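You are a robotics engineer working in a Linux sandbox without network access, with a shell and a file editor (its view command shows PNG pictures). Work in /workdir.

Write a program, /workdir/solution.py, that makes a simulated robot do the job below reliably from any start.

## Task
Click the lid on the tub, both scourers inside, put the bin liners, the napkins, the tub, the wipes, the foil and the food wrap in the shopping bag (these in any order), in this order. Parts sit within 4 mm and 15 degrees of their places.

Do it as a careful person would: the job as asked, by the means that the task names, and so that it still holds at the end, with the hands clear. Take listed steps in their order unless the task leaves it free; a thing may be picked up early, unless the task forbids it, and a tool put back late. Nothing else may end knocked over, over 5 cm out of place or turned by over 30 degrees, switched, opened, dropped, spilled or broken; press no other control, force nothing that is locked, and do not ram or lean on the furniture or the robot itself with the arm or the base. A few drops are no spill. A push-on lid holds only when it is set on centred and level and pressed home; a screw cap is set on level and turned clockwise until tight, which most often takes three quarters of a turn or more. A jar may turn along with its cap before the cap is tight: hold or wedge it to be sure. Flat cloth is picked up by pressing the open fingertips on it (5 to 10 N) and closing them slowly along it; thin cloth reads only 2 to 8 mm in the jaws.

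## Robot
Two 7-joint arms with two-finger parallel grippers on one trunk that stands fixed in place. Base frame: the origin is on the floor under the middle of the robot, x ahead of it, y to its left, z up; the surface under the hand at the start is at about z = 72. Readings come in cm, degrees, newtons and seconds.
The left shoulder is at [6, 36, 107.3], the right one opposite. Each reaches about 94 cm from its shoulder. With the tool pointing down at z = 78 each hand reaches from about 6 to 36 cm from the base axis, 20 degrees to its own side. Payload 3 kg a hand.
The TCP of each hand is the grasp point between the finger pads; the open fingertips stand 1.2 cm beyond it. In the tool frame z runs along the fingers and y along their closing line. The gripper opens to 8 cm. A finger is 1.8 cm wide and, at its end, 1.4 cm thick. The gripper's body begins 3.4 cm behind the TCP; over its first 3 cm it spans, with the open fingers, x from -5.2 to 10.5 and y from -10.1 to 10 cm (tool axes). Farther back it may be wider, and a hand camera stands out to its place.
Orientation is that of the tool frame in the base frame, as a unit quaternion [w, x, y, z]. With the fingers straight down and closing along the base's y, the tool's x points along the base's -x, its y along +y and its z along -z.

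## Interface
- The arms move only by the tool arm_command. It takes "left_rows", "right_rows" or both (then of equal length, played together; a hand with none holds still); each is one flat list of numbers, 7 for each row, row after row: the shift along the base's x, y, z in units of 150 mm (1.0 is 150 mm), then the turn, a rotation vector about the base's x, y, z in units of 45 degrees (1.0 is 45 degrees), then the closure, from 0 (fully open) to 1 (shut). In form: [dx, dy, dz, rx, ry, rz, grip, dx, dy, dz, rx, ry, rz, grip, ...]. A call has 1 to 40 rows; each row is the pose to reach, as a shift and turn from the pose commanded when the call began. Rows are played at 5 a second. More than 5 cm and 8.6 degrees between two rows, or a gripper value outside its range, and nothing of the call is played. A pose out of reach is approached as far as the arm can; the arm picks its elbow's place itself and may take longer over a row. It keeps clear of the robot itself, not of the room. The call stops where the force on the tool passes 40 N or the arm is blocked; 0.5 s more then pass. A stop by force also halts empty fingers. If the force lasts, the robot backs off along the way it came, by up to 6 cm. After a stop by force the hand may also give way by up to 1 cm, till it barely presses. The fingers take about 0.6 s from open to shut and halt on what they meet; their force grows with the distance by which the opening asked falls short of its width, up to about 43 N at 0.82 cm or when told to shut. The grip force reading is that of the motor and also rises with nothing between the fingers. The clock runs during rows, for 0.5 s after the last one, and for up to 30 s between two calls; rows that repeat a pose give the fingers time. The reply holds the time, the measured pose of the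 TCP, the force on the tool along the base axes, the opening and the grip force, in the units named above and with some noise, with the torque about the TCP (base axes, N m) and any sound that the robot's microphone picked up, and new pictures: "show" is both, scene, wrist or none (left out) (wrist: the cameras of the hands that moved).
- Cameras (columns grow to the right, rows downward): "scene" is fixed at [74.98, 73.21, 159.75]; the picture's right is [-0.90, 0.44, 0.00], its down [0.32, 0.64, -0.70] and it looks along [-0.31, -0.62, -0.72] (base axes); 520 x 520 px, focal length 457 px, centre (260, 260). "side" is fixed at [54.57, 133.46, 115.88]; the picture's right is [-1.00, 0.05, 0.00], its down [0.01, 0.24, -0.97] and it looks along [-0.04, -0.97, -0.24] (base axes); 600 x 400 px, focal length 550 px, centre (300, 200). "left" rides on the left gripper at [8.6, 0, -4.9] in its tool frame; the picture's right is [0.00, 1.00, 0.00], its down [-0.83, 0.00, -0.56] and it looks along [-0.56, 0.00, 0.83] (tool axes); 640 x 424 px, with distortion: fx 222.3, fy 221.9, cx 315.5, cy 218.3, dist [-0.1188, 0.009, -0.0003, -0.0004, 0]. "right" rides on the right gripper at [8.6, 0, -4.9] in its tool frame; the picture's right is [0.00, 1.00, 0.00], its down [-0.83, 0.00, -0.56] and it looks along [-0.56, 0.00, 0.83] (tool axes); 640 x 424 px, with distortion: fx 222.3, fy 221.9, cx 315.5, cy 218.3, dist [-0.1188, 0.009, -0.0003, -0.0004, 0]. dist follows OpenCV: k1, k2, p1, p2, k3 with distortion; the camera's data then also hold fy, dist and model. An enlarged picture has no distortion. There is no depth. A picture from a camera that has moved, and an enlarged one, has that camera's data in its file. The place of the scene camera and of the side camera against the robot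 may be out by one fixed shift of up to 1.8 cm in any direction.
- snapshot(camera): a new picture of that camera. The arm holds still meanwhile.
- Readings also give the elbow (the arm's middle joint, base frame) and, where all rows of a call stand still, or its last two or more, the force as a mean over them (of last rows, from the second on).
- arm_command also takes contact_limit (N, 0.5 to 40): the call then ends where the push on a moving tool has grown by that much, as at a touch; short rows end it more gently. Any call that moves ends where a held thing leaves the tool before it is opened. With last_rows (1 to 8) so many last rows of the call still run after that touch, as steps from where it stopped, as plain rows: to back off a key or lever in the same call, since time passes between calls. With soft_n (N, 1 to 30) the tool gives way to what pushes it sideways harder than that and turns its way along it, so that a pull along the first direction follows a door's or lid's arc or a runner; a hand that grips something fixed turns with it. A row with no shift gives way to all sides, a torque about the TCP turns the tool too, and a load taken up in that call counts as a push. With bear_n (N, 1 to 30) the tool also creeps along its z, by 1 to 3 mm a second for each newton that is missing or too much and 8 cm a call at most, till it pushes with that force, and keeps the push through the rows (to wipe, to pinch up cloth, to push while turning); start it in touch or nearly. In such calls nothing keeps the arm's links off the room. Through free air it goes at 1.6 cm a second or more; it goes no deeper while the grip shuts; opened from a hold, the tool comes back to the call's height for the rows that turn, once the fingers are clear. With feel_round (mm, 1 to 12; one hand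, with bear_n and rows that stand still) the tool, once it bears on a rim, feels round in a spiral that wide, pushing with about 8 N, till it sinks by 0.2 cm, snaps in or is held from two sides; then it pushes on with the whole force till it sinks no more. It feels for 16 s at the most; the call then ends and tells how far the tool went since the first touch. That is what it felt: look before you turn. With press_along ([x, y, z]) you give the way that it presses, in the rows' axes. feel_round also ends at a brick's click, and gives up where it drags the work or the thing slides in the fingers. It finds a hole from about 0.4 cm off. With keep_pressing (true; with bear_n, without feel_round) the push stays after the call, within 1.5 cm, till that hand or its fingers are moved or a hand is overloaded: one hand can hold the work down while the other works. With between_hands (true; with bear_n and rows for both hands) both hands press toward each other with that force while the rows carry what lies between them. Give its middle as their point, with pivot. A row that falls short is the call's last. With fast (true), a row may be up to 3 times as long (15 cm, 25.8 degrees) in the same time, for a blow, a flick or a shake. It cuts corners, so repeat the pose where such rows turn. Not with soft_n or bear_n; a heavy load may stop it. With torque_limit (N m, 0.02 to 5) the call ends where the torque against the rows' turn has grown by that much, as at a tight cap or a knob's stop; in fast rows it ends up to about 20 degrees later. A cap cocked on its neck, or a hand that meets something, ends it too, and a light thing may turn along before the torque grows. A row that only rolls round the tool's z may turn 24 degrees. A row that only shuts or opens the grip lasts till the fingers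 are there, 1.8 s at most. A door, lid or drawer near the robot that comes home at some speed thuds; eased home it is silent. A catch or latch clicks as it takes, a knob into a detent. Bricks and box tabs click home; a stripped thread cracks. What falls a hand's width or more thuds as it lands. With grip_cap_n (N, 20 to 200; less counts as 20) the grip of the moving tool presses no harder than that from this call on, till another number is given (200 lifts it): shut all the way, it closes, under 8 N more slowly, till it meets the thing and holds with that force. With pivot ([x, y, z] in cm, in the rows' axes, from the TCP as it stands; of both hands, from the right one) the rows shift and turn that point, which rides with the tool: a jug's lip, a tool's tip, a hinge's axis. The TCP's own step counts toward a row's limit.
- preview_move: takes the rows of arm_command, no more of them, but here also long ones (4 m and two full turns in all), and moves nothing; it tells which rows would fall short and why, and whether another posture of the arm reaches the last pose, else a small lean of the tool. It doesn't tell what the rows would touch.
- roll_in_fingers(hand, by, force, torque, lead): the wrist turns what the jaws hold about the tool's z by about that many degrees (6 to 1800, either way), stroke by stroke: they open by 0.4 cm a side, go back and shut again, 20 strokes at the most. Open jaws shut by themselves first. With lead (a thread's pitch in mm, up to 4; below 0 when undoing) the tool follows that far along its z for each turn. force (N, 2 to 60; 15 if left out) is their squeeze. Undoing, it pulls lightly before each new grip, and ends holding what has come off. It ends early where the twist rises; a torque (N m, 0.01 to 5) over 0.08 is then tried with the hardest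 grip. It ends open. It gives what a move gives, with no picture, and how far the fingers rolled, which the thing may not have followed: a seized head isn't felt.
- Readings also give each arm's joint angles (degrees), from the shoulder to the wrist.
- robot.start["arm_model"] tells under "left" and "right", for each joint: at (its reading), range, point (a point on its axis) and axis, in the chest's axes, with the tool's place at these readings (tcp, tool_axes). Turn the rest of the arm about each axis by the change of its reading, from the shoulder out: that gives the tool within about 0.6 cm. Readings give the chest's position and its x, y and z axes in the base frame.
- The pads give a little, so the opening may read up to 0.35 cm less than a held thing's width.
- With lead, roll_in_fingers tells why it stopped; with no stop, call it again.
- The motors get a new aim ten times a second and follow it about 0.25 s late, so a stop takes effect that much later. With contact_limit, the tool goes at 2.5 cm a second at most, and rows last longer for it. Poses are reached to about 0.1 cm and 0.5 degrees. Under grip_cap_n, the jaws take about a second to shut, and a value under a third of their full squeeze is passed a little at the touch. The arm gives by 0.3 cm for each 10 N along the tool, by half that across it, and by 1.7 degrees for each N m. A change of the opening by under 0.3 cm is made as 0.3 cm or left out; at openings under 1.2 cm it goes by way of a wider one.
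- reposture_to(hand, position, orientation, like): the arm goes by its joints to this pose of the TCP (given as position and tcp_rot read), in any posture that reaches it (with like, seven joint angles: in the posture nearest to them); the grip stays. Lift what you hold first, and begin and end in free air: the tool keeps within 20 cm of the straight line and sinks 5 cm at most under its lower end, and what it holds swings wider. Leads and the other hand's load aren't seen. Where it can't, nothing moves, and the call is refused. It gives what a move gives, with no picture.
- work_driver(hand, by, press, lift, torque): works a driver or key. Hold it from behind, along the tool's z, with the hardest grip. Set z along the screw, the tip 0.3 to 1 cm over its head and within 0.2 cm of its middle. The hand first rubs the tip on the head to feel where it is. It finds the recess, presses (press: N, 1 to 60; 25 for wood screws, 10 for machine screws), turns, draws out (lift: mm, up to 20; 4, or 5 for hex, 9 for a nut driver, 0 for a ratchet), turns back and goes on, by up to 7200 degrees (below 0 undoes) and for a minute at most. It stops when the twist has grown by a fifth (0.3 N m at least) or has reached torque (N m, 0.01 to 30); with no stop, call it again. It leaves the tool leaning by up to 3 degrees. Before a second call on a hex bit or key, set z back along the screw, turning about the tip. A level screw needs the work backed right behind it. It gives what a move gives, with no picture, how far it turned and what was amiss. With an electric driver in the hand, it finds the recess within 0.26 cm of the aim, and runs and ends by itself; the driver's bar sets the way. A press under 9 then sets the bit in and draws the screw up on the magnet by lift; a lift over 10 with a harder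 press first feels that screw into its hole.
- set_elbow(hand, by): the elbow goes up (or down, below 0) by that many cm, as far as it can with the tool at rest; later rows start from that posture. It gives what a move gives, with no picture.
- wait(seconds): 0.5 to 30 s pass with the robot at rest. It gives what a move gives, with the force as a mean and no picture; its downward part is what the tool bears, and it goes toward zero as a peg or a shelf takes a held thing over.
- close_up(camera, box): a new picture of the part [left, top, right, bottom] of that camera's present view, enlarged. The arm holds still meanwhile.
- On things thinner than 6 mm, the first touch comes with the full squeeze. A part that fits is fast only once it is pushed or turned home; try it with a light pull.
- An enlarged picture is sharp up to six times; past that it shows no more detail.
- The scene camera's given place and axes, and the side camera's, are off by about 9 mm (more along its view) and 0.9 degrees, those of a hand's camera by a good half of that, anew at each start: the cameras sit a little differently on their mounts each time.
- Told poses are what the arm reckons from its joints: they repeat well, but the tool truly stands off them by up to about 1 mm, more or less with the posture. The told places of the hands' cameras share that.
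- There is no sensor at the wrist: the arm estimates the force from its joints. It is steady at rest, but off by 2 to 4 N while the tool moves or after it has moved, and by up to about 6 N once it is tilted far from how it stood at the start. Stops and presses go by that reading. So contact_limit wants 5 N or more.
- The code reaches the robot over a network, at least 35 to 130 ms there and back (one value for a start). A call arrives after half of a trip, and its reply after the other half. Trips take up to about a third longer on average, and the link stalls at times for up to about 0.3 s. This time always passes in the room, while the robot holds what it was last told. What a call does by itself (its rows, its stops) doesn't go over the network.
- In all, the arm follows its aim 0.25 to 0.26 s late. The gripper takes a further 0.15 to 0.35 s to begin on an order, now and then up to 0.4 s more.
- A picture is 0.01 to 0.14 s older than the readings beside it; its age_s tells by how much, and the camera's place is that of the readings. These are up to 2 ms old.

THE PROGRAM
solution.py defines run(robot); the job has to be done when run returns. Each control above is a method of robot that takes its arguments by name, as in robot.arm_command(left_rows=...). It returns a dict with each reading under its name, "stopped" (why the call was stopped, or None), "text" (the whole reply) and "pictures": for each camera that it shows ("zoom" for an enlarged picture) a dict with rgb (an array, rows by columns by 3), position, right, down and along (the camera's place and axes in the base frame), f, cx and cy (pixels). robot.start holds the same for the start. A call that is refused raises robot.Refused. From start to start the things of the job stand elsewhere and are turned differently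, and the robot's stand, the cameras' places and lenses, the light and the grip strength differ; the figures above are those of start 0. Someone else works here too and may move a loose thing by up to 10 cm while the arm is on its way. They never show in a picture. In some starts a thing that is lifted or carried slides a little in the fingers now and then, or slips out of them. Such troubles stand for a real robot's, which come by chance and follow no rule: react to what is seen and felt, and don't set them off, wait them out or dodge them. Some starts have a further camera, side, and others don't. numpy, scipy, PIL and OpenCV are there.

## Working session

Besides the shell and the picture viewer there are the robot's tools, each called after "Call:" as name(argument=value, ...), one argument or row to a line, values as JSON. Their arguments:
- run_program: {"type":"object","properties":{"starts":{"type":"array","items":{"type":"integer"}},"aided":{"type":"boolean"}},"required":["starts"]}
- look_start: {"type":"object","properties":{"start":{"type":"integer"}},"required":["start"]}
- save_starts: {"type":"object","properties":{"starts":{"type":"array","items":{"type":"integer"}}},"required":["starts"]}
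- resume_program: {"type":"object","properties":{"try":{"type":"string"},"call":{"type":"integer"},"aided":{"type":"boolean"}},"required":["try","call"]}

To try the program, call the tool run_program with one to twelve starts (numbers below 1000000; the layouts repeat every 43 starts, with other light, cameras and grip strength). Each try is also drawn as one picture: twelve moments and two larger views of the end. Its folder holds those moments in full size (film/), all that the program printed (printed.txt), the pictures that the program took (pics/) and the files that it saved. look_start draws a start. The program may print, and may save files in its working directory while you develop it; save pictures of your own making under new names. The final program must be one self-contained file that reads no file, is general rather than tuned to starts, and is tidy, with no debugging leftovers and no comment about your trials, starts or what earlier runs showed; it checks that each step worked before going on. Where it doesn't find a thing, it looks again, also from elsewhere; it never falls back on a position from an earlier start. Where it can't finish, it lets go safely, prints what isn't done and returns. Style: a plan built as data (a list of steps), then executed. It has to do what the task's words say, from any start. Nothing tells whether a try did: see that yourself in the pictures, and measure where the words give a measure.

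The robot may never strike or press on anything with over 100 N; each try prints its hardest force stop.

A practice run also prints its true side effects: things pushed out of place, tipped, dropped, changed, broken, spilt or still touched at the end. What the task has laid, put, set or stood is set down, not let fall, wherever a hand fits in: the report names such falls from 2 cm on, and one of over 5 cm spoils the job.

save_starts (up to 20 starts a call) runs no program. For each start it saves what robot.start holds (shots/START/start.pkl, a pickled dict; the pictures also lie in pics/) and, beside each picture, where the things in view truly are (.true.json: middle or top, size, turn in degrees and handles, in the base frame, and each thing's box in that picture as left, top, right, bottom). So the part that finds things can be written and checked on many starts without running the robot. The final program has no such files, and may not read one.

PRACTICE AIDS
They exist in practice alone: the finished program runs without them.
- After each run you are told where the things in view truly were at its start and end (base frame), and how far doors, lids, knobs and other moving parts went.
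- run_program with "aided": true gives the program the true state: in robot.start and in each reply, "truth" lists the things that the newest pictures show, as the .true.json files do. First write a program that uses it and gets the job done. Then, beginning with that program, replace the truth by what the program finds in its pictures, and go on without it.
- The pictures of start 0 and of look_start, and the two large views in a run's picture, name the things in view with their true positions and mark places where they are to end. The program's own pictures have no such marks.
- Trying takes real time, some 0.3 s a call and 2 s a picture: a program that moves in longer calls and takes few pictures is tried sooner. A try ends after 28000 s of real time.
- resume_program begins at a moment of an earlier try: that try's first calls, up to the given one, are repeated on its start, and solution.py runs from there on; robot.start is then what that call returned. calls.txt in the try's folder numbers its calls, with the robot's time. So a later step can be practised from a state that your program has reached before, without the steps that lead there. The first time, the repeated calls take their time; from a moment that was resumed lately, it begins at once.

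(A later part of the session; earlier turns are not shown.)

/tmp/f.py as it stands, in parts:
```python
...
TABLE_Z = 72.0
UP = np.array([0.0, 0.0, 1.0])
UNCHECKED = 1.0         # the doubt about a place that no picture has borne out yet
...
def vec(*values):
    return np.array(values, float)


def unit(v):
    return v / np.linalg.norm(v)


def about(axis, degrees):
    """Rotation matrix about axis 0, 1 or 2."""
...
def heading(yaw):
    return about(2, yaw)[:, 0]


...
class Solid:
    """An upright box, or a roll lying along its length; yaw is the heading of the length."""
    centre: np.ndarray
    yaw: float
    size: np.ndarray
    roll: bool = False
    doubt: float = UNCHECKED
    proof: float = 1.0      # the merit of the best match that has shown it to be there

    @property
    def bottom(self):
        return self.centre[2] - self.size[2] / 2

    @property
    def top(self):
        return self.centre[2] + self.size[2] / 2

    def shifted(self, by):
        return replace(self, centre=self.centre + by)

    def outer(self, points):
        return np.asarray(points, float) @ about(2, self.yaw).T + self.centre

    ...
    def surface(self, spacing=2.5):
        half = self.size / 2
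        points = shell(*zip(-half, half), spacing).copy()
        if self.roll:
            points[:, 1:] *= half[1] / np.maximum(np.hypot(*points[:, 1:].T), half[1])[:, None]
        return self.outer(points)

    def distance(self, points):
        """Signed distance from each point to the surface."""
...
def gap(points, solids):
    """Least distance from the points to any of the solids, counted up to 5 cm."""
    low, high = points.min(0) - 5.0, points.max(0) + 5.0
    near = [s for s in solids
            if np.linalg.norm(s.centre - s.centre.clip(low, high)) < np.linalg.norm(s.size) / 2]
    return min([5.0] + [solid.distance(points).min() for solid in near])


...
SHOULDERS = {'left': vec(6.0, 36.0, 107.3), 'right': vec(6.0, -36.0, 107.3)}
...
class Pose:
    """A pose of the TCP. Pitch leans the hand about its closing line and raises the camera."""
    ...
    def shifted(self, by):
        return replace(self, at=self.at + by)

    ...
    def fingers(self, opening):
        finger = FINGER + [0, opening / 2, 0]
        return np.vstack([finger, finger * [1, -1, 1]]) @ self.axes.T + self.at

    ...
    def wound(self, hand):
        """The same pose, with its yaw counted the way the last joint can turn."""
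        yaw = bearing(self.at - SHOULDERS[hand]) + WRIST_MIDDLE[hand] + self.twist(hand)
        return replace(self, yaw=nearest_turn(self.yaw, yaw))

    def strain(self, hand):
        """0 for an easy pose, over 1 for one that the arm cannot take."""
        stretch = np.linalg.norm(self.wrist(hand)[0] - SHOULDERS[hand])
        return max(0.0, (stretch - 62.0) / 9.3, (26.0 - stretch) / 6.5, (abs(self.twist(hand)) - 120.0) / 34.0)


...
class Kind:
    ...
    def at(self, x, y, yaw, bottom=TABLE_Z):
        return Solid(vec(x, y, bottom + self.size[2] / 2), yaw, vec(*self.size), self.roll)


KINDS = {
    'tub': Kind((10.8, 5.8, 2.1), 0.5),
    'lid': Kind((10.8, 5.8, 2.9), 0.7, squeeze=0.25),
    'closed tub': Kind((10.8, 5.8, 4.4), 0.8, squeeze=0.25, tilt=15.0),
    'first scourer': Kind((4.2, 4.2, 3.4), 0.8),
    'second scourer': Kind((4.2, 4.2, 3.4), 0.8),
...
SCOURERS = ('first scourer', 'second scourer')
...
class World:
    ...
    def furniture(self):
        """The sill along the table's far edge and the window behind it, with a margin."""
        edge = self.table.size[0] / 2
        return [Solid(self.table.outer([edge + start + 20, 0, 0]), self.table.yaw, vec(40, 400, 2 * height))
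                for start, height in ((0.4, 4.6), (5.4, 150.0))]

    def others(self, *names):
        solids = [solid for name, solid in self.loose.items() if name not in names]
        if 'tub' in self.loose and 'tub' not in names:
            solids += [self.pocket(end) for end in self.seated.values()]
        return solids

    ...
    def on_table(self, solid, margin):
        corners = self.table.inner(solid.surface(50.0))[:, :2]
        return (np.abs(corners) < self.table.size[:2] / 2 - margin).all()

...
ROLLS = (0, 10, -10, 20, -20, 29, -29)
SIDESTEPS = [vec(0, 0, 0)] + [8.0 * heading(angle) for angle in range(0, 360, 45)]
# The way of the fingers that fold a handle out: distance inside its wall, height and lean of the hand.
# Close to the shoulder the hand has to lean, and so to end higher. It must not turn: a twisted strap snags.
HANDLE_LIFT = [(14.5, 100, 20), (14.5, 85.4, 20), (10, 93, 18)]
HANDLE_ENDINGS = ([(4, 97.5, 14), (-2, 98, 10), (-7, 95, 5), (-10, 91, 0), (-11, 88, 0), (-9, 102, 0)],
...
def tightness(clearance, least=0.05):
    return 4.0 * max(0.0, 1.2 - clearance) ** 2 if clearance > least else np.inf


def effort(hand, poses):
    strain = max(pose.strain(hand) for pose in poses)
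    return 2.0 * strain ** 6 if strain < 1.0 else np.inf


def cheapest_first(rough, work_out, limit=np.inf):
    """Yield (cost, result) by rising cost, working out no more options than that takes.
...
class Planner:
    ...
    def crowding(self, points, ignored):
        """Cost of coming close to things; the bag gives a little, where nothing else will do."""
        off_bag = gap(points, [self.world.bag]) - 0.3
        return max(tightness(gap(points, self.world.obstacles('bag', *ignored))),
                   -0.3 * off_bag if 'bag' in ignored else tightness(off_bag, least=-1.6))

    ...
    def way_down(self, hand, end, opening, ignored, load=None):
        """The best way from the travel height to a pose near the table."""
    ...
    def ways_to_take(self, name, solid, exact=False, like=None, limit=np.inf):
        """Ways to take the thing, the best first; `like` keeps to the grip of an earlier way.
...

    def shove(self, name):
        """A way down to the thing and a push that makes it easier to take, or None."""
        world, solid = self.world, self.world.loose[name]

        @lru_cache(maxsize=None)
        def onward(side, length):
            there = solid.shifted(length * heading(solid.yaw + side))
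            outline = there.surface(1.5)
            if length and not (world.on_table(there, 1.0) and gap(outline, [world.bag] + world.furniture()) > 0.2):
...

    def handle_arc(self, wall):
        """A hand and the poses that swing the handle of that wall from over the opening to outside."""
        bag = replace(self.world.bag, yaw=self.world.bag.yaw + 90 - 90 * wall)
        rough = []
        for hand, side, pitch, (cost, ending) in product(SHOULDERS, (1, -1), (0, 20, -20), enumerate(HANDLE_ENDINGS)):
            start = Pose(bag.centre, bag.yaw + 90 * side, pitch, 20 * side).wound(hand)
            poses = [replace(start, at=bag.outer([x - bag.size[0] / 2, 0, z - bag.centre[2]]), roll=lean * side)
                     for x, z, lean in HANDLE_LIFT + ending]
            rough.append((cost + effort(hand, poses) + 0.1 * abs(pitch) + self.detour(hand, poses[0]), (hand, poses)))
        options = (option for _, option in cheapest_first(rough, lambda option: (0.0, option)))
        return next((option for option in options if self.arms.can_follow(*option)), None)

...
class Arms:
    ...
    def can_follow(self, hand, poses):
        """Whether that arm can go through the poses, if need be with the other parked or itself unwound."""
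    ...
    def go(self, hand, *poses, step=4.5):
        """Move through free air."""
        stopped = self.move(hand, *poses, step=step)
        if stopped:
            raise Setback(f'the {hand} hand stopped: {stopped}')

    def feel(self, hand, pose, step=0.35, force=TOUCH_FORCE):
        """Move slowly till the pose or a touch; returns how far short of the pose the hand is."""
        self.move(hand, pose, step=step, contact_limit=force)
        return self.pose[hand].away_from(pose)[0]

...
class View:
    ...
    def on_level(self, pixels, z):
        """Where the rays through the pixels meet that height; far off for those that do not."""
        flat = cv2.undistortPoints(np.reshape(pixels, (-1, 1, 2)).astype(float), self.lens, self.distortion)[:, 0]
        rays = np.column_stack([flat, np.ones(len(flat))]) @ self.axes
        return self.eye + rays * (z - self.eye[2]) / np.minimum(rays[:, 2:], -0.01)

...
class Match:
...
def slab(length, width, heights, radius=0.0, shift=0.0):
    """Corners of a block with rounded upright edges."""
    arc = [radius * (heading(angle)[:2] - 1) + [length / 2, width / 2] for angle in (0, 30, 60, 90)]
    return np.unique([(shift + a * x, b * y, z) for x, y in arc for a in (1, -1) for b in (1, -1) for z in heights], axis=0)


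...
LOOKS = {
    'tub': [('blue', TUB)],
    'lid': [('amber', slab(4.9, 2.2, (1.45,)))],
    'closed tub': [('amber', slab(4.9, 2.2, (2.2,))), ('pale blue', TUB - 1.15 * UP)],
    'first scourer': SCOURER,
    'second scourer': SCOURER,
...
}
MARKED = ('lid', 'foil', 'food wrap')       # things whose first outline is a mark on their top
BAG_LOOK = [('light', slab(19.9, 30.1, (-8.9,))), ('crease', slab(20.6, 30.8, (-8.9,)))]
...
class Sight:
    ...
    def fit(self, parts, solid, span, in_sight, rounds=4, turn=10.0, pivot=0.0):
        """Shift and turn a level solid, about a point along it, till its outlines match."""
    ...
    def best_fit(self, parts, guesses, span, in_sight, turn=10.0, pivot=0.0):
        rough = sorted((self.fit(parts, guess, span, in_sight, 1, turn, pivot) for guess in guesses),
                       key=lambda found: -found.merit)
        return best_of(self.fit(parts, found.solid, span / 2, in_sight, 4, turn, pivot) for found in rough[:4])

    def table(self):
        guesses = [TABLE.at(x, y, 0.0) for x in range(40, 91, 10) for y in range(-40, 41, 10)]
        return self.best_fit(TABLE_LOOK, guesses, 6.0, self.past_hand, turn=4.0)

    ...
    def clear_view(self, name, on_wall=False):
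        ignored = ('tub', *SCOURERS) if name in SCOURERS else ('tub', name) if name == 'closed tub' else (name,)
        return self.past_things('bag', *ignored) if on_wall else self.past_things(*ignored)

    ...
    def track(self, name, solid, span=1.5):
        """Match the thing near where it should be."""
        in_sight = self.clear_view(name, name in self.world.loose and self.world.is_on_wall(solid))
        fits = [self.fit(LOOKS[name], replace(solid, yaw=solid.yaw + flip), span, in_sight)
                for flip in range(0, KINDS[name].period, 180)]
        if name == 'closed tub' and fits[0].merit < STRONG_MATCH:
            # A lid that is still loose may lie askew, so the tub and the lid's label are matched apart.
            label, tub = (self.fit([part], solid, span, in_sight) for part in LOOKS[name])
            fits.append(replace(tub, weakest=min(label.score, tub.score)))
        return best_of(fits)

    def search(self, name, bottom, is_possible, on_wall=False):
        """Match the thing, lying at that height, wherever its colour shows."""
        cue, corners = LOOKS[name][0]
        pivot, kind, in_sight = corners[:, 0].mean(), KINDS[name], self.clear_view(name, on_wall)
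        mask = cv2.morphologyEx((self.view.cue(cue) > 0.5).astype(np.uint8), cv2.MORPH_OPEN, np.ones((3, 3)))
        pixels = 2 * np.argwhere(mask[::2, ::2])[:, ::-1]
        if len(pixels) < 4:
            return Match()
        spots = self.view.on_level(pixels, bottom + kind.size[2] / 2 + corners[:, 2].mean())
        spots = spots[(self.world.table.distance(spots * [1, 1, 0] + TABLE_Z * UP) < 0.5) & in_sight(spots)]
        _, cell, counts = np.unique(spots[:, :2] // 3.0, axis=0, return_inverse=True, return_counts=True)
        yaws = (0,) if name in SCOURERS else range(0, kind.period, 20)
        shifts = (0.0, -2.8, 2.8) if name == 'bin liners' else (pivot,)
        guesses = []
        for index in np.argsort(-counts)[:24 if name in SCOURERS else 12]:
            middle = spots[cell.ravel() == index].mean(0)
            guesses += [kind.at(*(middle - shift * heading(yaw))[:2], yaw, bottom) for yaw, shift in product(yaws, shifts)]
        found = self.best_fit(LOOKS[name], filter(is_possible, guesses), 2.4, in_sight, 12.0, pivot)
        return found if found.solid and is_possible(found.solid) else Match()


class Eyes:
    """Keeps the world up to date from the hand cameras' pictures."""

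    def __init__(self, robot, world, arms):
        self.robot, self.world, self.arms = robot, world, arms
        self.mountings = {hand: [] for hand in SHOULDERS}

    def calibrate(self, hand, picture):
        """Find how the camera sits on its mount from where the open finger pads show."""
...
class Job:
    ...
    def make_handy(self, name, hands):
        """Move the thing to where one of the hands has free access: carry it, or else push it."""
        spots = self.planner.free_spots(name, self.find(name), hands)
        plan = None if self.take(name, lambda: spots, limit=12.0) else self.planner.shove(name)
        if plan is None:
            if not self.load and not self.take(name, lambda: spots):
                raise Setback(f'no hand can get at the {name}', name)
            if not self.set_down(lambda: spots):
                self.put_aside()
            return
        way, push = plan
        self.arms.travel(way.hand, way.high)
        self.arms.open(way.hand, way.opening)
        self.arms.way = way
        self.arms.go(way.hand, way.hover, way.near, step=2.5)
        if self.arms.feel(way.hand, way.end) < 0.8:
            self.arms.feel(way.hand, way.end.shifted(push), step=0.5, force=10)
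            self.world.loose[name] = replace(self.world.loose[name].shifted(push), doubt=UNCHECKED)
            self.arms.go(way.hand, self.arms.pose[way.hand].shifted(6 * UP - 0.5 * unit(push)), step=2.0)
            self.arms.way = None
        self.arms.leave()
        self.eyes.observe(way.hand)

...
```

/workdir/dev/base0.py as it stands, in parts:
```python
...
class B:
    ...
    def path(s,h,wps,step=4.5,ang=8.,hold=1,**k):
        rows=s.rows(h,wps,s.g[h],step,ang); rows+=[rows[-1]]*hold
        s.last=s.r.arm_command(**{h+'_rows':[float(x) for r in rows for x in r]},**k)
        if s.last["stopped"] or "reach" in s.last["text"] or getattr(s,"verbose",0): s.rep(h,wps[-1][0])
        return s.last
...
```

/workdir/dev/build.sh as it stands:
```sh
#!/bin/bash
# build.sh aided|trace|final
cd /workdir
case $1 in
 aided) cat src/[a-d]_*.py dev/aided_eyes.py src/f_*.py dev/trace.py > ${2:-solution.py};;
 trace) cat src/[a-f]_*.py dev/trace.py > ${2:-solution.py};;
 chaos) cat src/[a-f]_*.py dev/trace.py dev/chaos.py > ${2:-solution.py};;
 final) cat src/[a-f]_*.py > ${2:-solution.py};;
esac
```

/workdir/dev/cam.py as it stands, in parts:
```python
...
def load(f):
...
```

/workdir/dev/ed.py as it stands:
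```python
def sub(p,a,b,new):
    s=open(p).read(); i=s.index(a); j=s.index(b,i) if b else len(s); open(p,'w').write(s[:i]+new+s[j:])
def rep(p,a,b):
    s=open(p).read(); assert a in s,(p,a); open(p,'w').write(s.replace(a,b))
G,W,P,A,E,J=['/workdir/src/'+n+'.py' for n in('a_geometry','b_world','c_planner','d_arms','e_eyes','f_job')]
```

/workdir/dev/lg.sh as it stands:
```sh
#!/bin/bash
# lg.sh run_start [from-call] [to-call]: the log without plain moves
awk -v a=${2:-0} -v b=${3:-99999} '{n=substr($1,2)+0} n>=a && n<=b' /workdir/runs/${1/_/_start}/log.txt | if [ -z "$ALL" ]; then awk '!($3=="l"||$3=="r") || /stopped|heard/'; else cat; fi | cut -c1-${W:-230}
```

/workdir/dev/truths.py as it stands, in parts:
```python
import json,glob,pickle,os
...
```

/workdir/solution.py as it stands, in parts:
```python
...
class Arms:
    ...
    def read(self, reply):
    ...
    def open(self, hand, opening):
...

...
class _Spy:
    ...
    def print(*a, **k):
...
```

Call:
resume_program(
  try="075_start90123",
  call=223,
  aided=true,
)

```text
start 90123: the program ran to its end; ended at 338 s after 26 calls; force stops 0; side effects: none; picture: runs/076_start90123/film.png
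truly, at the start (base frame, cm): tub middle [43.1, 12.1, 73.0], turned 23.0 degrees; steel scourer middle [57.8, 2.9, 73.7], turned 45.0 degrees; steel scourer middle [30.3, 13.7, 73.7], turned -59.0 degrees; tub lid middle [56.5, 27.0, 73.4], turned 38.0 degrees; bin liners middle [77.0, 5.7, 74.6], turned -172.0 degrees; shopping bag middle [42.4, -14.0, 79.2]; napkins middle [71.2, -36.4, 74.1], turned 43.0 degrees; wipes middle [53.4, -60.5, 73.6], turned 73.0 degrees; foil middle [29.8, -49.8, 74.1], turned -93.0 degrees; food wrap middle [43.0, -44.5, 74.1], turned -146.0 degrees
truly, at the end (base frame, cm): tub middle [49.5, 11.6, 73.0], turned 60.0 degrees; steel scourer middle [48.4, 9.4, 74.1], turned 46.0 degrees; steel scourer middle [50.7, 13.7, 74.1], turned -59.0 degrees; tub lid middle [49.5, 11.6, 74.9], turned 60.0 degrees; bin liners middle [71.6, 4.7, 74.6], turned -172.0 degrees; shopping bag middle [41.7, -13.7, 79.3]; napkins middle [71.2, -36.4, 74.1], turned 43.0 degrees; wipes middle [53.4, -60.5, 73.6], turned 73.0 degrees; foil middle [29.8, -49.8, 74.1], turned -93.0 degrees; food wrap middle [43.1, -19.8, 74.1], turned -51.0 degrees
down 0.06573710547218045 [79.61248793  5.81564611 78.34204813]
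stroke 0.19427340112906416 [1.1, 0.6, 2.7]
stroke 0.2554970731038697 [-0.6, 2.3, 8.8]
stroke 0.1488323490031728 [-2.1, -1.0, 7.2]
stroke 0.3163575060414778 [-0.6, -0.3, 3.5]
liners ([74.3, 5.1, 74.6], -171.0) [74.15  5.17 74.6 ]
down 0.06078073096118031 [76.88382558  5.56179069 78.19204813]
stroke 0.2645714645482302 [1.4, -0.3, 4.8]
stroke 0.49140844938011724 [-0.1, 1.9, 12.3]
stroke 0.25086981575457945 [-1.7, 0.5, 18.3]
stroke 0.12237625377182373 [-0.6, 0.4, 17.0]
liners ([71.6, 4.7, 74.6], -172.0) [71.39  4.84 74.6 ]
end 338.1
```

```bash
cd /workdir; ls runs/072_start90123/pics | tail -30 | tr '\n' ' '; ls runs/075_start81/pics | tail -40 | tr '\n' ' '; W=250 dev/lg.sh 075_81 298 340; cat dev/shots.py; cat dev/vis.py
```

```text
917_right.json 917_right.png 921_right.json 921_right.png 926_right.json 926_right.png 936_right.json 936_right.png 945_right.json 945_right.png 948_right.json 948_right.png 954_right.json 954_right.png 958_right.json 958_right.png 963_right.json 963_right.png 973_right.json 973_right.png 982_right.json 982_right.png 985_right.json 985_right.png 989_right.json 989_right.png 993_right.json 993_right.png 996_right.json 996_right.png 388_right.json 388_right.png 393_right.json 393_right.png 404_right.json 404_right.png 413_right.json 413_right.png 416_right.json 416_right.png 423_right.json 423_right.png 427_right.json 427_right.png 432_right.json 432_right.png 442_right.json 442_right.png 452_right.json 452_right.png 455_right.json 455_right.png 460_right.json 460_right.png 464_right.json 464_right.png 471_right.json 471_right.png 479_right.json 479_right.png 488_right.json 488_right.png 491_right.json 491_right.png 494_right.json 494_right.png 498_right.json 498_right.png 501_right.json 501_right.png #298 t=411.2 free_spots 1.8s foil ('right',)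 80
#302 t=422.4 PRINT TUMBLE foil [ 40. -48.  82.]
#302 t=422.4 PRINT Setback: tumbled
#302 t=422.4 ===== recover []
#303 t=422.4 seen 0.8s napkins (71.2,-36.5,42) d0.43 e0.07; foil (37.9,-47.6,89) d0.24 e0.07   
#303 t=422.4 ===== put_in_bag ['wipes']
#303 t=422.4 transfer 0.8s wipes None
#305 t=422.4 transfer 0.9s wipes right c9.3 [ 53.  -60.3  74. ] y-17 p-15 r0 o8.0 0.0 step[0. 0.]
#307 t=428.1 seen 0.1s napkins (71.3,-36.5,42) d0.43 e0.13; wipes (53.2,-60.5,163) d0.23 e0.22   
#309 t=428.1 transfer 0.0s wipes right c9.0 [ 53.2 -60.5  74. ] y-17 p-15 r0 o8.0 0.0 step[0. 0.]
#311 t=430.2 seen 0.4s wipes (53.3,-60.5,162) d0.17 e0.12   
#313 t=430.2 transfer 0.0s wipes right c8.9 [ 53.3 -60.5  74. ] y-18 p-15 r0 o8.0 0.0 step[0. 0.]
#316 t=432.8 LASTLOOK wipes | merit 0.49 seen 1.00 doubt 0.18 shift 0.08
#322 t=441.4 placement 0.0s wipes right c8.3 [ 43.  -19.4  78.5] y-17 p-15 r0 o6.6 0.0 step[0. 0.]
#325 t=446.0 seen 0.2s @food wr (42.2,-21.0,39) d0.23 e0.18   
#326 t=446.0 placement 0.0s wipes right c8.2 [ 43.  -19.4  78.5] y-17 p-15 r0 o6.6 0.0 step[0. 0.]
#334 t=457.6 seen 1.3s @wipes (43.1,-19.0,137) d0.41 e2.23!!   
#335 t=457.6 viewpoint 0.0s right [ 43.1 -14.8 112.1] y-30 p0 r0
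#337 t=460.6 seen 0.4s napkins (71.2,-36.6,41) d0.43 e0.18; @wipes (42.8,-19.0,136) d0.41 e2.00!!; bag (41.4,-14.0,-0) d0.30 e0.45  droop [] 
#337 t=460.6 ===== put_in_bag ['napkins']
#339 t=460.6 transfer 0.3s napkins right c6.4 [ 71.2 -36.6  74.8] y41 p0 r0 o8.0 0.0 step[0. 0.]
NOVIS=1
exec(open('/workdir/dev/vis.py').read())
import sys
d=sys.argv[1]; L=[]
for k in sys.argv[2:]:
    s=shot(d,k); im=pic(s)['rgb'][...,::-1].copy(); im=(np.clip(im/np.percentile(im,99),0,1)**.8*255).astype(np.uint8); cv2.putText(im,k,(3,14),0,.5,(0,255,255),1); L.append(im)
while len(L)%2: L.append(L[0]*0)
cv2.imwrite('/tmp/a.png',np.vstack([np.hstack(L[i:i+2]) for i in range(0,len(L),2)]))
# vis.py name:run_start:call[:t] ... : picture crop | cues, with the outline tracked from the truth (red); for new-style runs
exec(open('/workdir/dev/eye.py').read())
def shot(d,k): return [s for s in run_shots('/workdir/runs/'+d.replace('_','_start')) if s['n']==int(k)][0]
def sight_of(s):
    w=world_of(s); w.table=Solid(**s['table']); v=View(pic(s),Pose(**s['pose']),s['mount']); return Sight(v,w,s['width'],load_of(s))
def truth_of(s,name,near=None):
    key={'second scourer':'first scourer','closed tub':'tub'}.get(name,name); C=[so for n,so in map(true_solid,s['truth'] or []) if n==key]
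    if not C: return near
    so=min(C,key=lambda so:np.linalg.norm(so.centre-near.centre) if near else 0); return KINDS[name].at(*so.centre[:2],so.yaw,so.bottom)
if __name__=='__main__' and 'NOVIS' not in globals():
  L=[]
  for a in sys.argv[1:]:
    name,d,k=a.split(':'); s=shot(d,k); name=[n for n in KINDS if n.startswith(name)][0]; S=sight_of(s); v,w=S.view,S.world
    old=w.loose.get(name) or (w.from_bag(w.packed[name]) if name in w.packed else None); so=truth_of(s,name,old); m=S.track(name,so)
    parts=[match(v,[p],lambda x:(about(2,m.solid.yaw),m.solid.centre),[0.],[1.],S.clear_view(name),1).score for p in LOOKS[name]]
    print(a,f'merit {m.merit:.2f} seen {m.seen:.2f} doubt {m.solid.doubt:.2f}',np.round(parts,2),'off',m.solid.centre-so.centre,'true',so.centre,so.yaw,'belief',old and old.centre)
    im=(np.clip(v.rgb*.6,0,1)**.8*255).astype(np.uint8)[...,::-1].copy(); ims=[im]+[cv2.cvtColor((np.clip(v.cue(c) if c not in('edge','dark','light') else v.light/3+.7,0,1)*255).astype(np.uint8),cv2.COLOR_GRAY2BGR) for c,_ in (LOOKS[name]*2)[:2]]
    uv=v.project(so.surface(3)).clip(0,[640,424]); lo,hi=uv.min(0),uv.max(0); r=int((hi-lo).max()*1.5+10); k=280/r; c=(lo+hi)/2; P=[]
    for x in ims:
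        x=cv2.resize(cv2.getRectSubPix(x,(r,r),tuple(c)),(280,280),interpolation=cv2.INTER_CUBIC)
        for _,C in LOOKS[name]:
            for u in (v.project(v.outline(m.solid.outer(C),60)[0])-c)*k+140: cv2.circle(x,tuple(int(q) for q in u.clip(-9,999)),1,(0,0,255),-1)
        P.append(x)
    cv2.putText(P[0],f'{a} {m.merit:.2f}',(3,14),0,.5,(0,255,255),1); L.append(np.hstack(P))
  while len(L)%2: L.append(L[0]*0)
  cv2.imwrite('/tmp/a.png',np.vstack([np.hstack(L[i:i+2]) for i in range(0,len(L),2)]))
```

View /workdir/runs/072_start90123/pics/559_right.png

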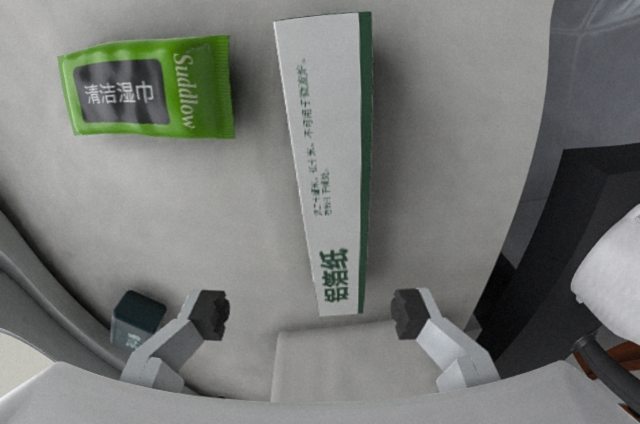

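```bash
cd /workdir; python3 dev/resume.py 075_81 288 "
job.load=Load('foil',KINDS['foil'].at(0,0,0),Grip(0,1.2,0)); arms.closure[hand]=1.0
for yaw,roll in ((0,0),(0,50),(0,95),(0,-40)):
    arms.go(hand, Pose(vec(50,-10,108),yaw,0,roll))
    r=robot._r.snapshot(camera='scene')
    c=r['pictures']['scene']; d=arms.pose[hand].at-c['position']; u=c['cx']+c['f']*(d@c['right'])/(d@c['along']); v=c['cy']+c['f']*(d@c['down'])/(d@c['along'])
    z=robot._r.close_up(camera='scene',box=[int(u-70),int(v-70),int(u+70),int(v+70)])['pictures']['zoom']['rgb']; cv2.imwrite(f'face{roll}.png',z[...,::-1])
return
"
```

```text
resume at 288 put_in_bag ['foil'] load None
```

Call:
resume_program(
  try="075_start81",
  call=298,
  aided=true,
)

```text
start 81: the program ran to its end; ended at 430 s after 13 calls; force stops 0; side effects: shop foil is still touched; picture: runs/077_start81/film.png
truly, at the start (base frame, cm): tub middle [43.1, 12.1, 73.0], turned 23.0 degrees; steel scourer middle [57.8, 3.0, 73.7], turned 45.0 degrees; steel scourer middle [30.3, 13.7, 73.7], turned -59.0 degrees; tub lid middle [56.5, 27.0, 73.4], turned 38.0 degrees; bin liners middle [77.0, 5.7, 74.6], turned -172.0 degrees; shopping bag middle [42.4, -14.0, 79.2]; napkins middle [71.2, -36.4, 74.1], turned 43.0 degrees; wipes middle [53.4, -60.5, 73.6], turned 73.0 degrees; foil middle [29.8, -49.8, 74.1], turned -93.0 degrees; food wrap middle [43.1, -44.5, 74.1], turned -146.0 degrees
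truly, at the end (base frame, cm): tub middle [42.9, 11.9, 73.0], turned 57.0 degrees; steel scourer middle [41.6, 9.8, 74.1], turned 44.0 degrees; steel scourer middle [44.3, 14.0, 74.1], turned -64.0 degrees; tub lid middle [42.9, 11.9, 74.9], turned 57.0 degrees; bin liners middle [38.7, -6.0, 74.6], turned -46.0 degrees; shopping bag middle [41.7, -13.9, 79.3]; napkins middle [71.2, -36.4, 74.1], turned 43.0 degrees; wipes middle [53.4, -60.5, 73.6], turned 73.0 degrees; foil middle [50.0, -10.8, 107.1], turned 0.0 degrees; food wrap middle [42.4, -21.0, 74.1], turned -51.0 degrees
end 429.6
```

```bash
cd /workdir/runs/077_start81; python3 -c "
import cv2,numpy as np
L=[cv2.resize(cv2.imread(f'face{r}.png'),(450,450)) for r in (0,50,95,-40)]
cv2.imwrite('/tmp/a.png',np.vstack([np.hstack(L[:2]),np.hstack(L[2:])]))"
```

```text
(no output)
```

View /tmp/a.png

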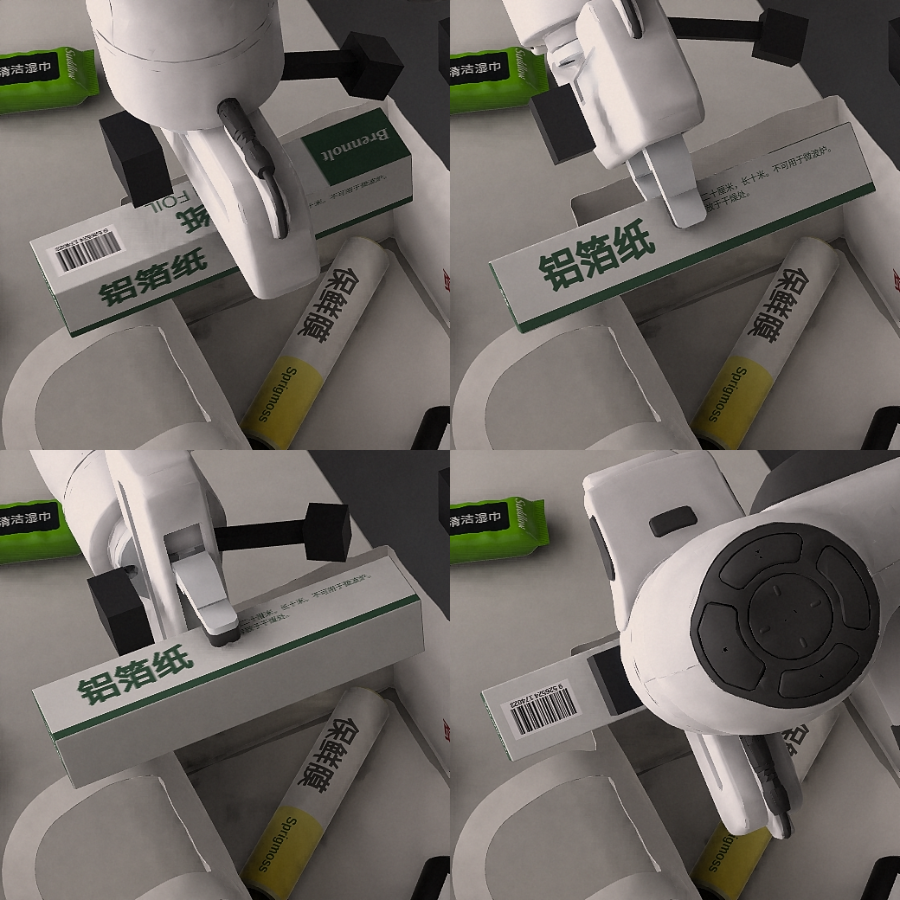

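```bash
cd /workdir; python3 - <<'E'
import glob,re,os
for d in sorted(glob.glob('runs/0[4-7]*')):
    p=d+'/printed.txt'
    if not os.path.exists(p): continue
    src=open(d+'/solution.py').read() if os.path.exists(d+'/solution.py') else ''
    if 'CHAOS' in src or '_S = _pickle' in src: continue
    t=open(p).read(); n=int(d.split('start')[1])
    L=[l[9:70] for l in t.splitlines() if 'left the tool' in l or 'slipped' in l or 'came off' in l]
    steps=[]
    if L and os.path.exists(d+'/log.txt'):
        step=None
        for l in open(d+'/log.txt'):
            if '=====' in l and 'recover' not in l: step=l.split('===== ')[1].strip()
            if 'PRINT' in l and ('left the tool' in l or 'slipped' in l or 'came off' in l): steps.append(step)
    if L: print(d[5:],'layout',n%43,len(L),steps,'|',[l for l in t.splitlines() if l.startswith(('Done','Not done'))])
E
ls runs | wc -l; cat dev/chaos.py
```

```text
041_start6 layout 6 1 ["put_in_bag ['closed tub']"] | ['Done.']
042_start13 layout 13 1 ['set_lid_on []'] | ['Done.']
042_start15 layout 15 2 ['seat_scourer [1]', "put_in_bag ['wipes']"] | ['Not done: click the lid home']
052_start24 layout 24 1 ["put_in_bag ['wipes']"] | ['Done.']
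052_start69 layout 26 1 ['seat_scourer [1]'] | ['Done.']
053_start46 layout 3 1 ["put_in_bag ['closed tub']"] | ['Done.']
053_start50 layout 7 2 ["put_in_bag ['foil']", "put_in_bag ['wipes']"] | ['Done.']
054_start63 layout 20 1 ["put_in_bag ['foil']"] | ['Done.']
054_start65 layout 22 2 ["put_in_bag ['wipes']", "put_in_bag ['closed tub']"] | ['Done.']
054_start66 layout 23 2 ["put_in_bag ['foil']", "put_in_bag ['foil']"] | ['Done.']
063_start107 layout 21 1 ["put_in_bag ['closed tub']"] | ['Done.']
063_start98 layout 12 1 ["put_in_bag ['foil']"] | ['Done.']
068_start110 layout 24 1 ['set_lid_on []'] | ['Done.']
068_start113 layout 27 1 ["put_in_bag ['foil']"] | ['Done.']
069_start129 layout 0 1 ["put_in_bag ['closed tub']"] | ['Done.']
069_start134 layout 5 1 ['seat_scourer [1]'] | ['Done.']
069_start135 layout 6 1 ["put_in_bag ['foil']"] | ['Done.']
069_start138 layout 9 1 ['set_lid_on []'] | ['Done.']
070_start141 layout 12 1 ["put_in_bag ['foil']"] | ['Done.']
071_start37 layout 37 1 [] | ['Done.']
072_start34567 layout 38 2 [] | ['Not done: bag the bin liners']
072_start5001 layout 13 2 [] | ['Done.']
072_start90123 layout 38 1 [] | ['Not done: bag the bin liners; bag the foil']
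073_start90123 layout 38 1 ['seat_scourer [1]'] | ['Not done: bag the bin liners']
075_start34567 layout 38 2 ["put_in_bag ['foil']", "put_in_bag ['foil']"] | ['Done.']
075_start81 layout 38 1 ["put_in_bag ['foil']"] | ['Done.']
263


# ---- development only: lets go of the load at random moments
class _Chaos:
    load = None; left = 0; count = Counter(); rng = None
_play0 = Arms.play
def _play(self, hand, poses, **o):
    job, C = self.robot.job, _Chaos
    if job.load and not o and poses:
        C.rng = C.rng or np.random.default_rng(int(abs(self.robot.start['left_position'][0]) * 1000) + int(self.robot.start['pictures']['left']['rgb'].sum()) % 1000)
        if job.load is not C.load:
            C.load = job.load; C.left = C.rng.integers(4, 32) if C.rng.random() < 0.45 and C.count[job.load.name] < 1 else 10 ** 9
        if C.left < len(poses):
            n = C.left; C.left = 10 ** 9; C.count[job.load.name] += 1; poses = (poses + poses[-1:] * 3)[:n + 4]
            rows = self.rows(hand, poses); self.closure[hand] = c = max(0.0, 1 - (self.width(hand) + 2.0) / 8)
            for i in range(n, len(poses)): rows[hand + '_rows'][7 * i + 6] = c
            self.read(self.robot.arm_command(**rows)); print('CHAOS', job.load.name, poses[n + 2].at.round())
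            return 'the held thing left the tool'
        C.left -= len(poses)
    return _play0(self, hand, poses, **o)
Arms.play = _play
```

```bash
cd /workdir; cp -r src /tmp/src_075; python3 - <<'E'
exec(open('dev/ed.py').read())
# --- rolling instead of veering
rep(P,'''HANDLE_LIFT = [''','''HANDLE_LIFT = [''')
rep(P,'''SIDESTEPS = [vec(0, 0, 0)] + [8.0 * heading(angle) for angle in range(0, 360, 45)]
''','''SIDESTEPS = [vec(0, 0, 0)] + [8.0 * heading(angle) for angle in range(0, 360, 45)]
ROLLING_STROKE, ROLLING_GAIN = 8.0, 2.7      # a stroke over the top of a roll, and how far that rolls it
''')
sub(P,'''    def shove(self, name):''','''    def handle_arc(''','''    def rolling_pose(self, name, side, turn, pitch):
        """The pose and opening from which the fingertips, drawn over a roll, roll it towards that side."""
        solid, opening = self.world.loose[name], 3.0
        pose, direction = Pose(solid.centre, solid.yaw + turn, pitch), heading(solid.yaw + side)
        lowest = min(pose.fingers(opening), key=itemgetter(2))
        behind = solid.size[1] / 2 + (lowest - solid.centre) @ direction
        return pose.shifted((solid.top - 0.25 - lowest[2]) * UP - behind * direction), opening

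    def shove(self, name):
        """A way down to the thing, a stroke that makes it easier to take, and how far it follows; or None."""
        world, solid = self.world, self.world.loose[name]

        @lru_cache(maxsize=None)
        def onward(side, length):
            there = solid.shifted(length * heading(solid.yaw + side))
            outline = there.surface(1.5)
            if length and not (world.on_table(there, 1.0) and gap(outline, [world.bag] + world.furniture()) > 0.2):
                return np.inf
            jostling = max(0.0, 0.5 - gap(outline, world.others(name)))
            return 2.0 * jostling + next(self.ways_to_take(name, there), (np.inf,))[0]

        def work_out(option):
            hand, end, opening, side, length, rolling = option
            stroke, gain = np.outer((ROLLING_STROKE, ROLLING_GAIN) if rolling else (length, length),
                                    heading(solid.yaw + side))
            body = end.body(hand)
            points = np.vstack([body, end.fingers(opening)])
            passed = np.vstack([points + stroke * part for part in (0.0, 0.5, 1.0)] + [points + stroke + 6 * UP])
            cost = effort(hand, [end.shifted(stroke)]) + 0.3 * self.crowding(passed, (name,))
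            cost += 0.3 * tightness(min(body[:, 2].min() - TABLE_Z - 0.3, gap(body, [solid])))
            if cost == np.inf or not onward(side, length) < onward(0, 0.0) - 1.0:
                return np.inf, None
            way = self.way_down(hand, end, opening, (name,))
            return cost + 0.5 * way.cost + onward(side, length), (way, stroke, gain)

        rough = []
        for side, turn, pitch in product(range(0, 360, 90), range(0, 360, 90), (0, 15, -15, 25, -25, 35)):
            for rolling in {False, bool(solid.roll and side % 180 and turn % 180)}:
                end, opening = (self.rolling_pose if rolling else self.pushing_pose)(name, side, turn, pitch)
                for hand, length in product(SHOULDERS, (4.0, 6.0, 8.5, 11.5)):
                    if end.strain(hand) < 1.0:
                        cost = 0.02 * abs(pitch) + 0.15 * length + 1.5 * (opening < 1 or rolling)
                        rough.append((cost, (hand, end.wound(hand), opening, side, length, rolling)))
        for _, (way, stroke, gain) in islice(cheapest_first(rough, work_out), 8):
            if self.arms.can_follow(way.hand, way.poses + [way.end.shifted(stroke)]):
                return way, stroke, gain
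        return None

''')
rep(J,'''        way, push = plan
''','''        way, stroke, gain = plan
''')
rep(J,'''            self.arms.feel(way.hand, way.end.shifted(push), step=0.5, force=10)
            self.world.loose[name] = replace(self.world.loose[name].shifted(push), doubt=UNCHECKED)
            self.arms.go(way.hand, self.arms.pose[way.hand].shifted(6 * UP - 0.5 * unit(push)), step=2.0)''',
'''            self.arms.feel(way.hand, way.end.shifted(stroke), step=0.5, force=15)
            self.world.loose[name] = replace(self.world.loose[name].shifted(gain), doubt=UNCHECKED)
            self.arms.go(way.hand, self.arms.pose[way.hand].shifted(6 * UP - 0.5 * unit(stroke)), step=2.0)''')
rep(J,'carry it, or else push it.','carry it, or else push or roll it.')
# --- overturned foil
rep(G,'''    proof: float = 1.0      # the merit of the best match that has shown it to be there
''','''    proof: float = 1.0      # the merit of the best match that has shown it to be there
    overturned: bool = False
''')
rep(E,'''MARKED = ('lid',''','''# A box that has fallen onto its side or its top shows a stripe along an upper edge instead of its mark.
OVERTURNED_LOOKS = {'foil': [('green', slab(21.4, 0.6, (1.5, 2.1)) + [0, 1.8, 0]), LOOKS['foil'][1]]}
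MARKED = ('lid',''')
rep(E,'''        fits = [self.fit(LOOKS[name], replace(solid, yaw=solid.yaw + flip), span, in_sight)
                for flip in range(0, KINDS[name].period, 180)]
''','''        parts = OVERTURNED_LOOKS[name][1:] if solid.overturned else LOOKS[name]
        fits = [self.fit(parts, replace(solid, yaw=solid.yaw + flip), span, in_sight)
                for flip in range(0, KINDS[name].period, 180)]
''')
sub(E,'''    def search(self, name, bottom''','''class Eyes:''','''    def search(self, name, bottom, is_possible, on_wall=False, overturned=False):
        """Match the thing, lying at that height, wherever its colour shows."""
        parts = (OVERTURNED_LOOKS if overturned else LOOKS)[name]
        cue, corners = parts[0]
        pivot, kind, in_sight = corners[:, 0].mean(), KINDS[name], self.clear_view(name, on_wall)
        mask = (self.view.cue(cue) > 0.5).astype(np.uint8)
        mask = mask if overturned else cv2.morphologyEx(mask, cv2.MORPH_OPEN, np.ones((3, 3)))
        pixels = 2 * np.argwhere(mask[::2, ::2])[:, ::-1]
        if len(pixels) < 4:
            return Match()
        spots = self.view.on_level(pixels, bottom + kind.size[2] / 2 + corners[:, 2].mean())
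        spots = spots[(self.world.table.distance(spots * [1, 1, 0] + TABLE_Z * UP) < 0.5) & in_sight(spots)]
        _, cell, counts = np.unique(spots[:, :2] // 3.0, axis=0, return_inverse=True, return_counts=True)
        yaws = (0,) if name in SCOURERS else range(0, kind.period, 20)
        shifts = (0.0, -2.8, 2.8) if name == 'bin liners' else (pivot,)
        guesses = []
        for index in np.argsort(-counts)[:24 if name in SCOURERS else 12]:
            middle = spots[cell.ravel() == index].mean(0)
            guesses += [replace(kind.at(*(middle - about(2, yaw) @ [shift, corners[:, 1].mean(), 0])[:2], yaw, bottom),
                                overturned=overturned) for yaw, shift in product(yaws, shifts)]
        found = self.best_fit(parts, filter(is_possible, guesses), 2.4, in_sight, 12.0, pivot)
        return found if found.solid and is_possible(found.solid) else Match()


''')
E
dev/build.sh final /tmp/f.py; python3 -c "exec(open('/tmp/f.py').read())"; cat dev/eye.py; python3 - <<'E'
import pickle
S=None
import os; print(os.listdir('/workdir/runs/072_start90123'))
E
```

```text
import sys,os,pickle,importlib.util,numpy as np,time
sys.path.insert(0,'/workdir/dev')
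os.system(f'/workdir/dev/build.sh final /tmp/es{os.getpid()}.py')
sp=importlib.util.spec_from_file_location('es',f'/tmp/es{os.getpid()}.py'); M=importlib.util.module_from_spec(sp); sys.modules['es']=M; sp.loader.exec_module(M)
from es import *
from ds import *
cv2.setNumThreads(1)
np.set_printoptions(precision=2,suppress=True,linewidth=200)
TRUE_NAMES={'tub lid':'lid','steel scourer':'first scourer'}
def true_solid(t):
    n=TRUE_NAMES.get(t['name'],t['name'])
    if n not in KINDS: return n,None
    yaw=t.get('yaw',0)+(90 if n in('wipes','food wrap','bin liners') else 0)
    if 'corners' in t:
        c=np.array(t['corners']); yaw=bearing(max([c[1]-c[0]+c[2]-c[3],c[2]-c[1]+c[3]-c[0]],key=np.linalg.norm))
    return n,Solid(vec(*t['centre']),yaw,vec(*KINDS[n].size),KINDS[n].roll)
def start_pose(s,h):
    w,x,y,z=s[h+'_tcp_rot']; turn=Rotation.from_quat([x,y,z,w])*Rotation.from_matrix(FINGERS_DOWN.T); yaw,roll,pitch=turn.as_euler('ZXY',degrees=True)
    return Pose(vec(*s[h+'_position']),yaw,pitch,roll)
NOMOUNT=np.zeros(4)
def runs(pat='01[024]_* 029_*'): return sorted(d for p in pat.split() for d in glob.glob('/workdir/runs/'+p))
AX=vec(-.56,0,.83)
def calib(v,q,g=(0,0,0,0),sp=(.8,.8,.8,1.2),rounds=5):
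    x,y0,y1,z0,z1=q
    parts=[('dark',np.array([(x,s*(4+y),z) for y in(y0,y1) for z in(z0,z1)])) for s in(1,-1)]
    def place(a):
        R=Rotation.from_rotvec(a[3]*AX,degrees=True).as_matrix().T
        return v.pose.axes@R, v.pose.at+v.pose.axes@(CAMERA_AT-R@(CAMERA_AT+a[:3]))
    return match(v,parts,place,g,sp,lambda p:True,rounds)
def mount_of(a): return a
def draw(v,parts,turn,shift,im,col=(0,0,255),k=1):
    for c,P in parts:
        for u,w in v.project(v.outline(P@turn.T+shift,60)[0]):
            if abs(u)<2000 and abs(w)<2000: cv2.circle(im,(int(u*k+k/2),int(w*k+k/2)),1,col,-1)
def world_of(s):
    w=World(); w.bag=Solid(**s['bag']); w.table=TABLE.at(w.bag.centre[0]+10.8,w.bag.centre[1],0)
    w.loose={n:Solid(**x) for n,x in s['loose'].items()}; w.seated=dict(s['seated'])
    for n,x in s['packed'].items(): w.pack(n,Solid(**x))
    w.covered='closed tub' in(*w.loose,*w.packed,s['load'] and s['load'][0]); return w
def load_of(s): return s['load'] and Load(s['load'][0],KINDS[s['load'][0]].at(0,0,0),Grip(**s['load'][1]))
['film', 'calls.txt', 'solution.py', 'printed.txt', 'pics', 'film.png']
```

```bash
cd /workdir; python3 dev/resume.py 075_81 288 "
def truth():
    job.eyes.observe(hand); t=[q for q in robot.shots[-1]['truth'] if q['name']=='foil']
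    return t and t[0]
arms.closure[hand]=1.0; w.loose.pop('foil')
def drop_rolled(sign=1):
    arms.go(hand, Pose(vec(44,-42,102),0,0,0)); arms.go(hand, Pose(vec(44,-42,102),0,0,88)); arms.go(hand, Pose(vec(44,-42,84.5),0,0,88)); arms.open(hand,8.0); arms.go(hand, Pose(vec(44,-47,84.5),0,0,88)); arms.go(hand, Pose(vec(44,-47,100),0,0,88)); arms.go(hand, Pose(vec(44,-47,100),0,0,0))
def views():
    t=truth(); print(t); c=vec(*t['centre'])
    for height,slant in ((38,.45),(30,.15),(45,.6)):
        cams=[]
        for i in range(3):
            v=job.planner.viewpoint(c,height,slant,cams)
            if v and v[0]==hand: arms.travel(*v); cams.append(job.eyes.observe(hand))
    yaw=nearest_turn(t['yaw'],0,180)
    for dz,dy in ((24,0),(8.4,0),(4.8,0)):
        arms.go(hand,Pose(c+dz*UP,yaw)); job.eyes.observe(hand)
    return c,yaw
drop_rolled(); c,yaw=views()
arms.open(hand,7.0); arms.feel(hand,Pose(c+1.2*UP,yaw)); arms.shut(hand); arms.go(hand,Pose(c+26*UP,yaw),step=2.5)
drop_rolled(); c,yaw=views()
return
"
```

```text
resume at 288 put_in_bag ['foil'] load None
```

Call:
resume_program(
  try="075_start81",
  call=298,
  aided=true,
)

```text
start 81: the program ran to its end; ended at 533 s after 86 calls; force stops 0; side effects: shop bag is still touched; shop foil was dropped, not set down; foil was let fall 7 cm into its place; picture: runs/078_start81/film.png
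truly, at the start (base frame, cm): tub middle [43.1, 12.1, 73.0], turned 23.0 degrees; steel scourer middle [57.8, 3.0, 73.7], turned 45.0 degrees; steel scourer middle [30.3, 13.7, 73.7], turned -59.0 degrees; tub lid middle [56.5, 27.0, 73.4], turned 38.0 degrees; bin liners middle [77.0, 5.7, 74.6], turned -172.0 degrees; shopping bag middle [42.4, -14.0, 79.2]; napkins middle [71.2, -36.4, 74.1], turned 43.0 degrees; wipes middle [53.4, -60.5, 73.6], turned 73.0 degrees; foil middle [29.8, -49.8, 74.1], turned -93.0 degrees; food wrap middle [43.1, -44.5, 74.1], turned -146.0 degrees
truly, at the end (base frame, cm): tub middle [42.9, 11.9, 73.0], turned 57.0 degrees; steel scourer middle [41.6, 9.8, 74.1], turned 44.0 degrees; steel scourer middle [44.3, 14.0, 74.1], turned -64.0 degrees; tub lid middle [42.9, 11.9, 74.9], turned 57.0 degrees; bin liners middle [38.7, -6.0, 74.6], turned -46.0 degrees; shopping bag middle [41.1, -13.9, 78.9]; napkins middle [71.2, -36.4, 74.1], turned 43.0 degrees; wipes middle [53.4, -60.5, 73.6], turned 73.0 degrees; foil middle [44.1, -34.3, 74.1], turned 0.0 degrees; food wrap middle [42.4, -21.0, 74.1], turned -51.0 degrees
{'name': 'foil', 'centre': [44.0, -38.3, 74.1], 'size': [21.5, 4.2, 4.2], 'yaw': 0.0, 'tilt': 0, 'foot_top_z': [72.0, 76.2]}
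{'name': 'foil', 'centre': [44.1, -34.3, 74.1], 'size': [21.5, 4.2, 4.2], 'yaw': 0.0, 'tilt': 90, 'foot_top_z': [72.0, 76.2]}
end 532.6
```

```bash
cd /workdir; python3 - <<'E'
import pickle
S=pickle.load(open('runs/078_start81/shots.pkl','rb')); print([(s['n'],s['pose']['at'].round(),round(s['pose']['yaw'])) for s in S])
E
ls runs/078_start81/pics | head -50 | tr '\n' ' '; cat dev/ds.py | head -30
```

```text
[(8, array([ 44., -47., 100.]), 0), (11, array([ 36., -38., 105.]), 0), (14, array([ 44., -47., 105.]), 90), (17, array([ 53., -38., 105.]), 180), (20, array([ 40., -38.,  97.]), 180), (23, array([ 40., -41.,  97.]), 30), (26, array([ 44., -38.,  97.]), -90), (29, array([ 28., -29., 112.]), -30), (32, array([ 28., -48., 112.]), 30), (35, array([ 44., -57., 112.]), 90), (37, array([ 44., -38.,  98.]), 0), (39, array([ 44., -38.,  82.]), 0), (41, array([ 44., -38.,  79.]), 0), (53, array([ 44., -47., 100.]), 0), (56, array([ 36., -34., 105.]), 0), (59, array([ 44., -43., 105.]), 90), (62, array([ 53., -34., 105.]), 180), (65, array([ 40., -34.,  97.]), 180), (68, array([ 40., -37.,  97.]), 30), (71, array([ 49., -42.,  97.]), 120), (74, array([ 53., -50., 112.]), 120), (77, array([ 35., -50., 112.]), 60), (80, array([ 26., -34., 112.]), 0), (82, array([ 44., -34.,  98.]), 0), (84, array([ 44., -34.,  83.]), 0), (86, array([ 44., -34.,  79.]), 0)]
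348_right.json 348_right.png 351_right.json 351_right.png 355_right.json 355_right.png 358_right.json 358_right.png 361_right.json 361_right.png 364_right.json 364_right.png 367_right.json 367_right.png 370_right.json 370_right.png 373_right.json 373_right.png 377_right.json 377_right.png 379_right.json 379_right.png 381_right.json 381_right.png 383_right.json 383_right.png 396_right.json 396_right.png 399_right.json 399_right.png 402_right.json 402_right.png 405_right.json 405_right.png 408_right.json 408_right.png 412_right.json 412_right.png 415_right.json 415_right.png 418_right.json 418_right.png 421_right.json 421_right.png 424_right.json 424_right.png 426_right.json 426_right.png 428_right.json 428_right.png # dataset of wrist pictures with truth
import glob,pickle,json,os,cv2,numpy as np,sys
sys.path.insert(0,'/workdir/dev')
from truths import truth
def run_shots(d):
    S=pickle.load(open(d+'/shots.pkl','rb')); F=[f for f in sorted(glob.glob(d+'/pics/*.png')) if '/000_' not in f]
    F.sort(key=lambda f:int(os.path.basename(f).split('_')[0]))
    for s,f in zip(S,F): s['file']=f; s['start']=int(d.split('start')[-1]); s['run']=d
    return S[:len(F)]
def pic(s):
    return dict(s['cam'],rgb=cv2.imread(s['file'])[...,::-1].copy())
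def start(n): return pickle.load(open(f'/workdir/shots/{n}/start.pkl','rb'))
```

```bash
cd /workdir; python3 dev/shots.py 078_81 11 37 59 82
```

```text
(no output)
```

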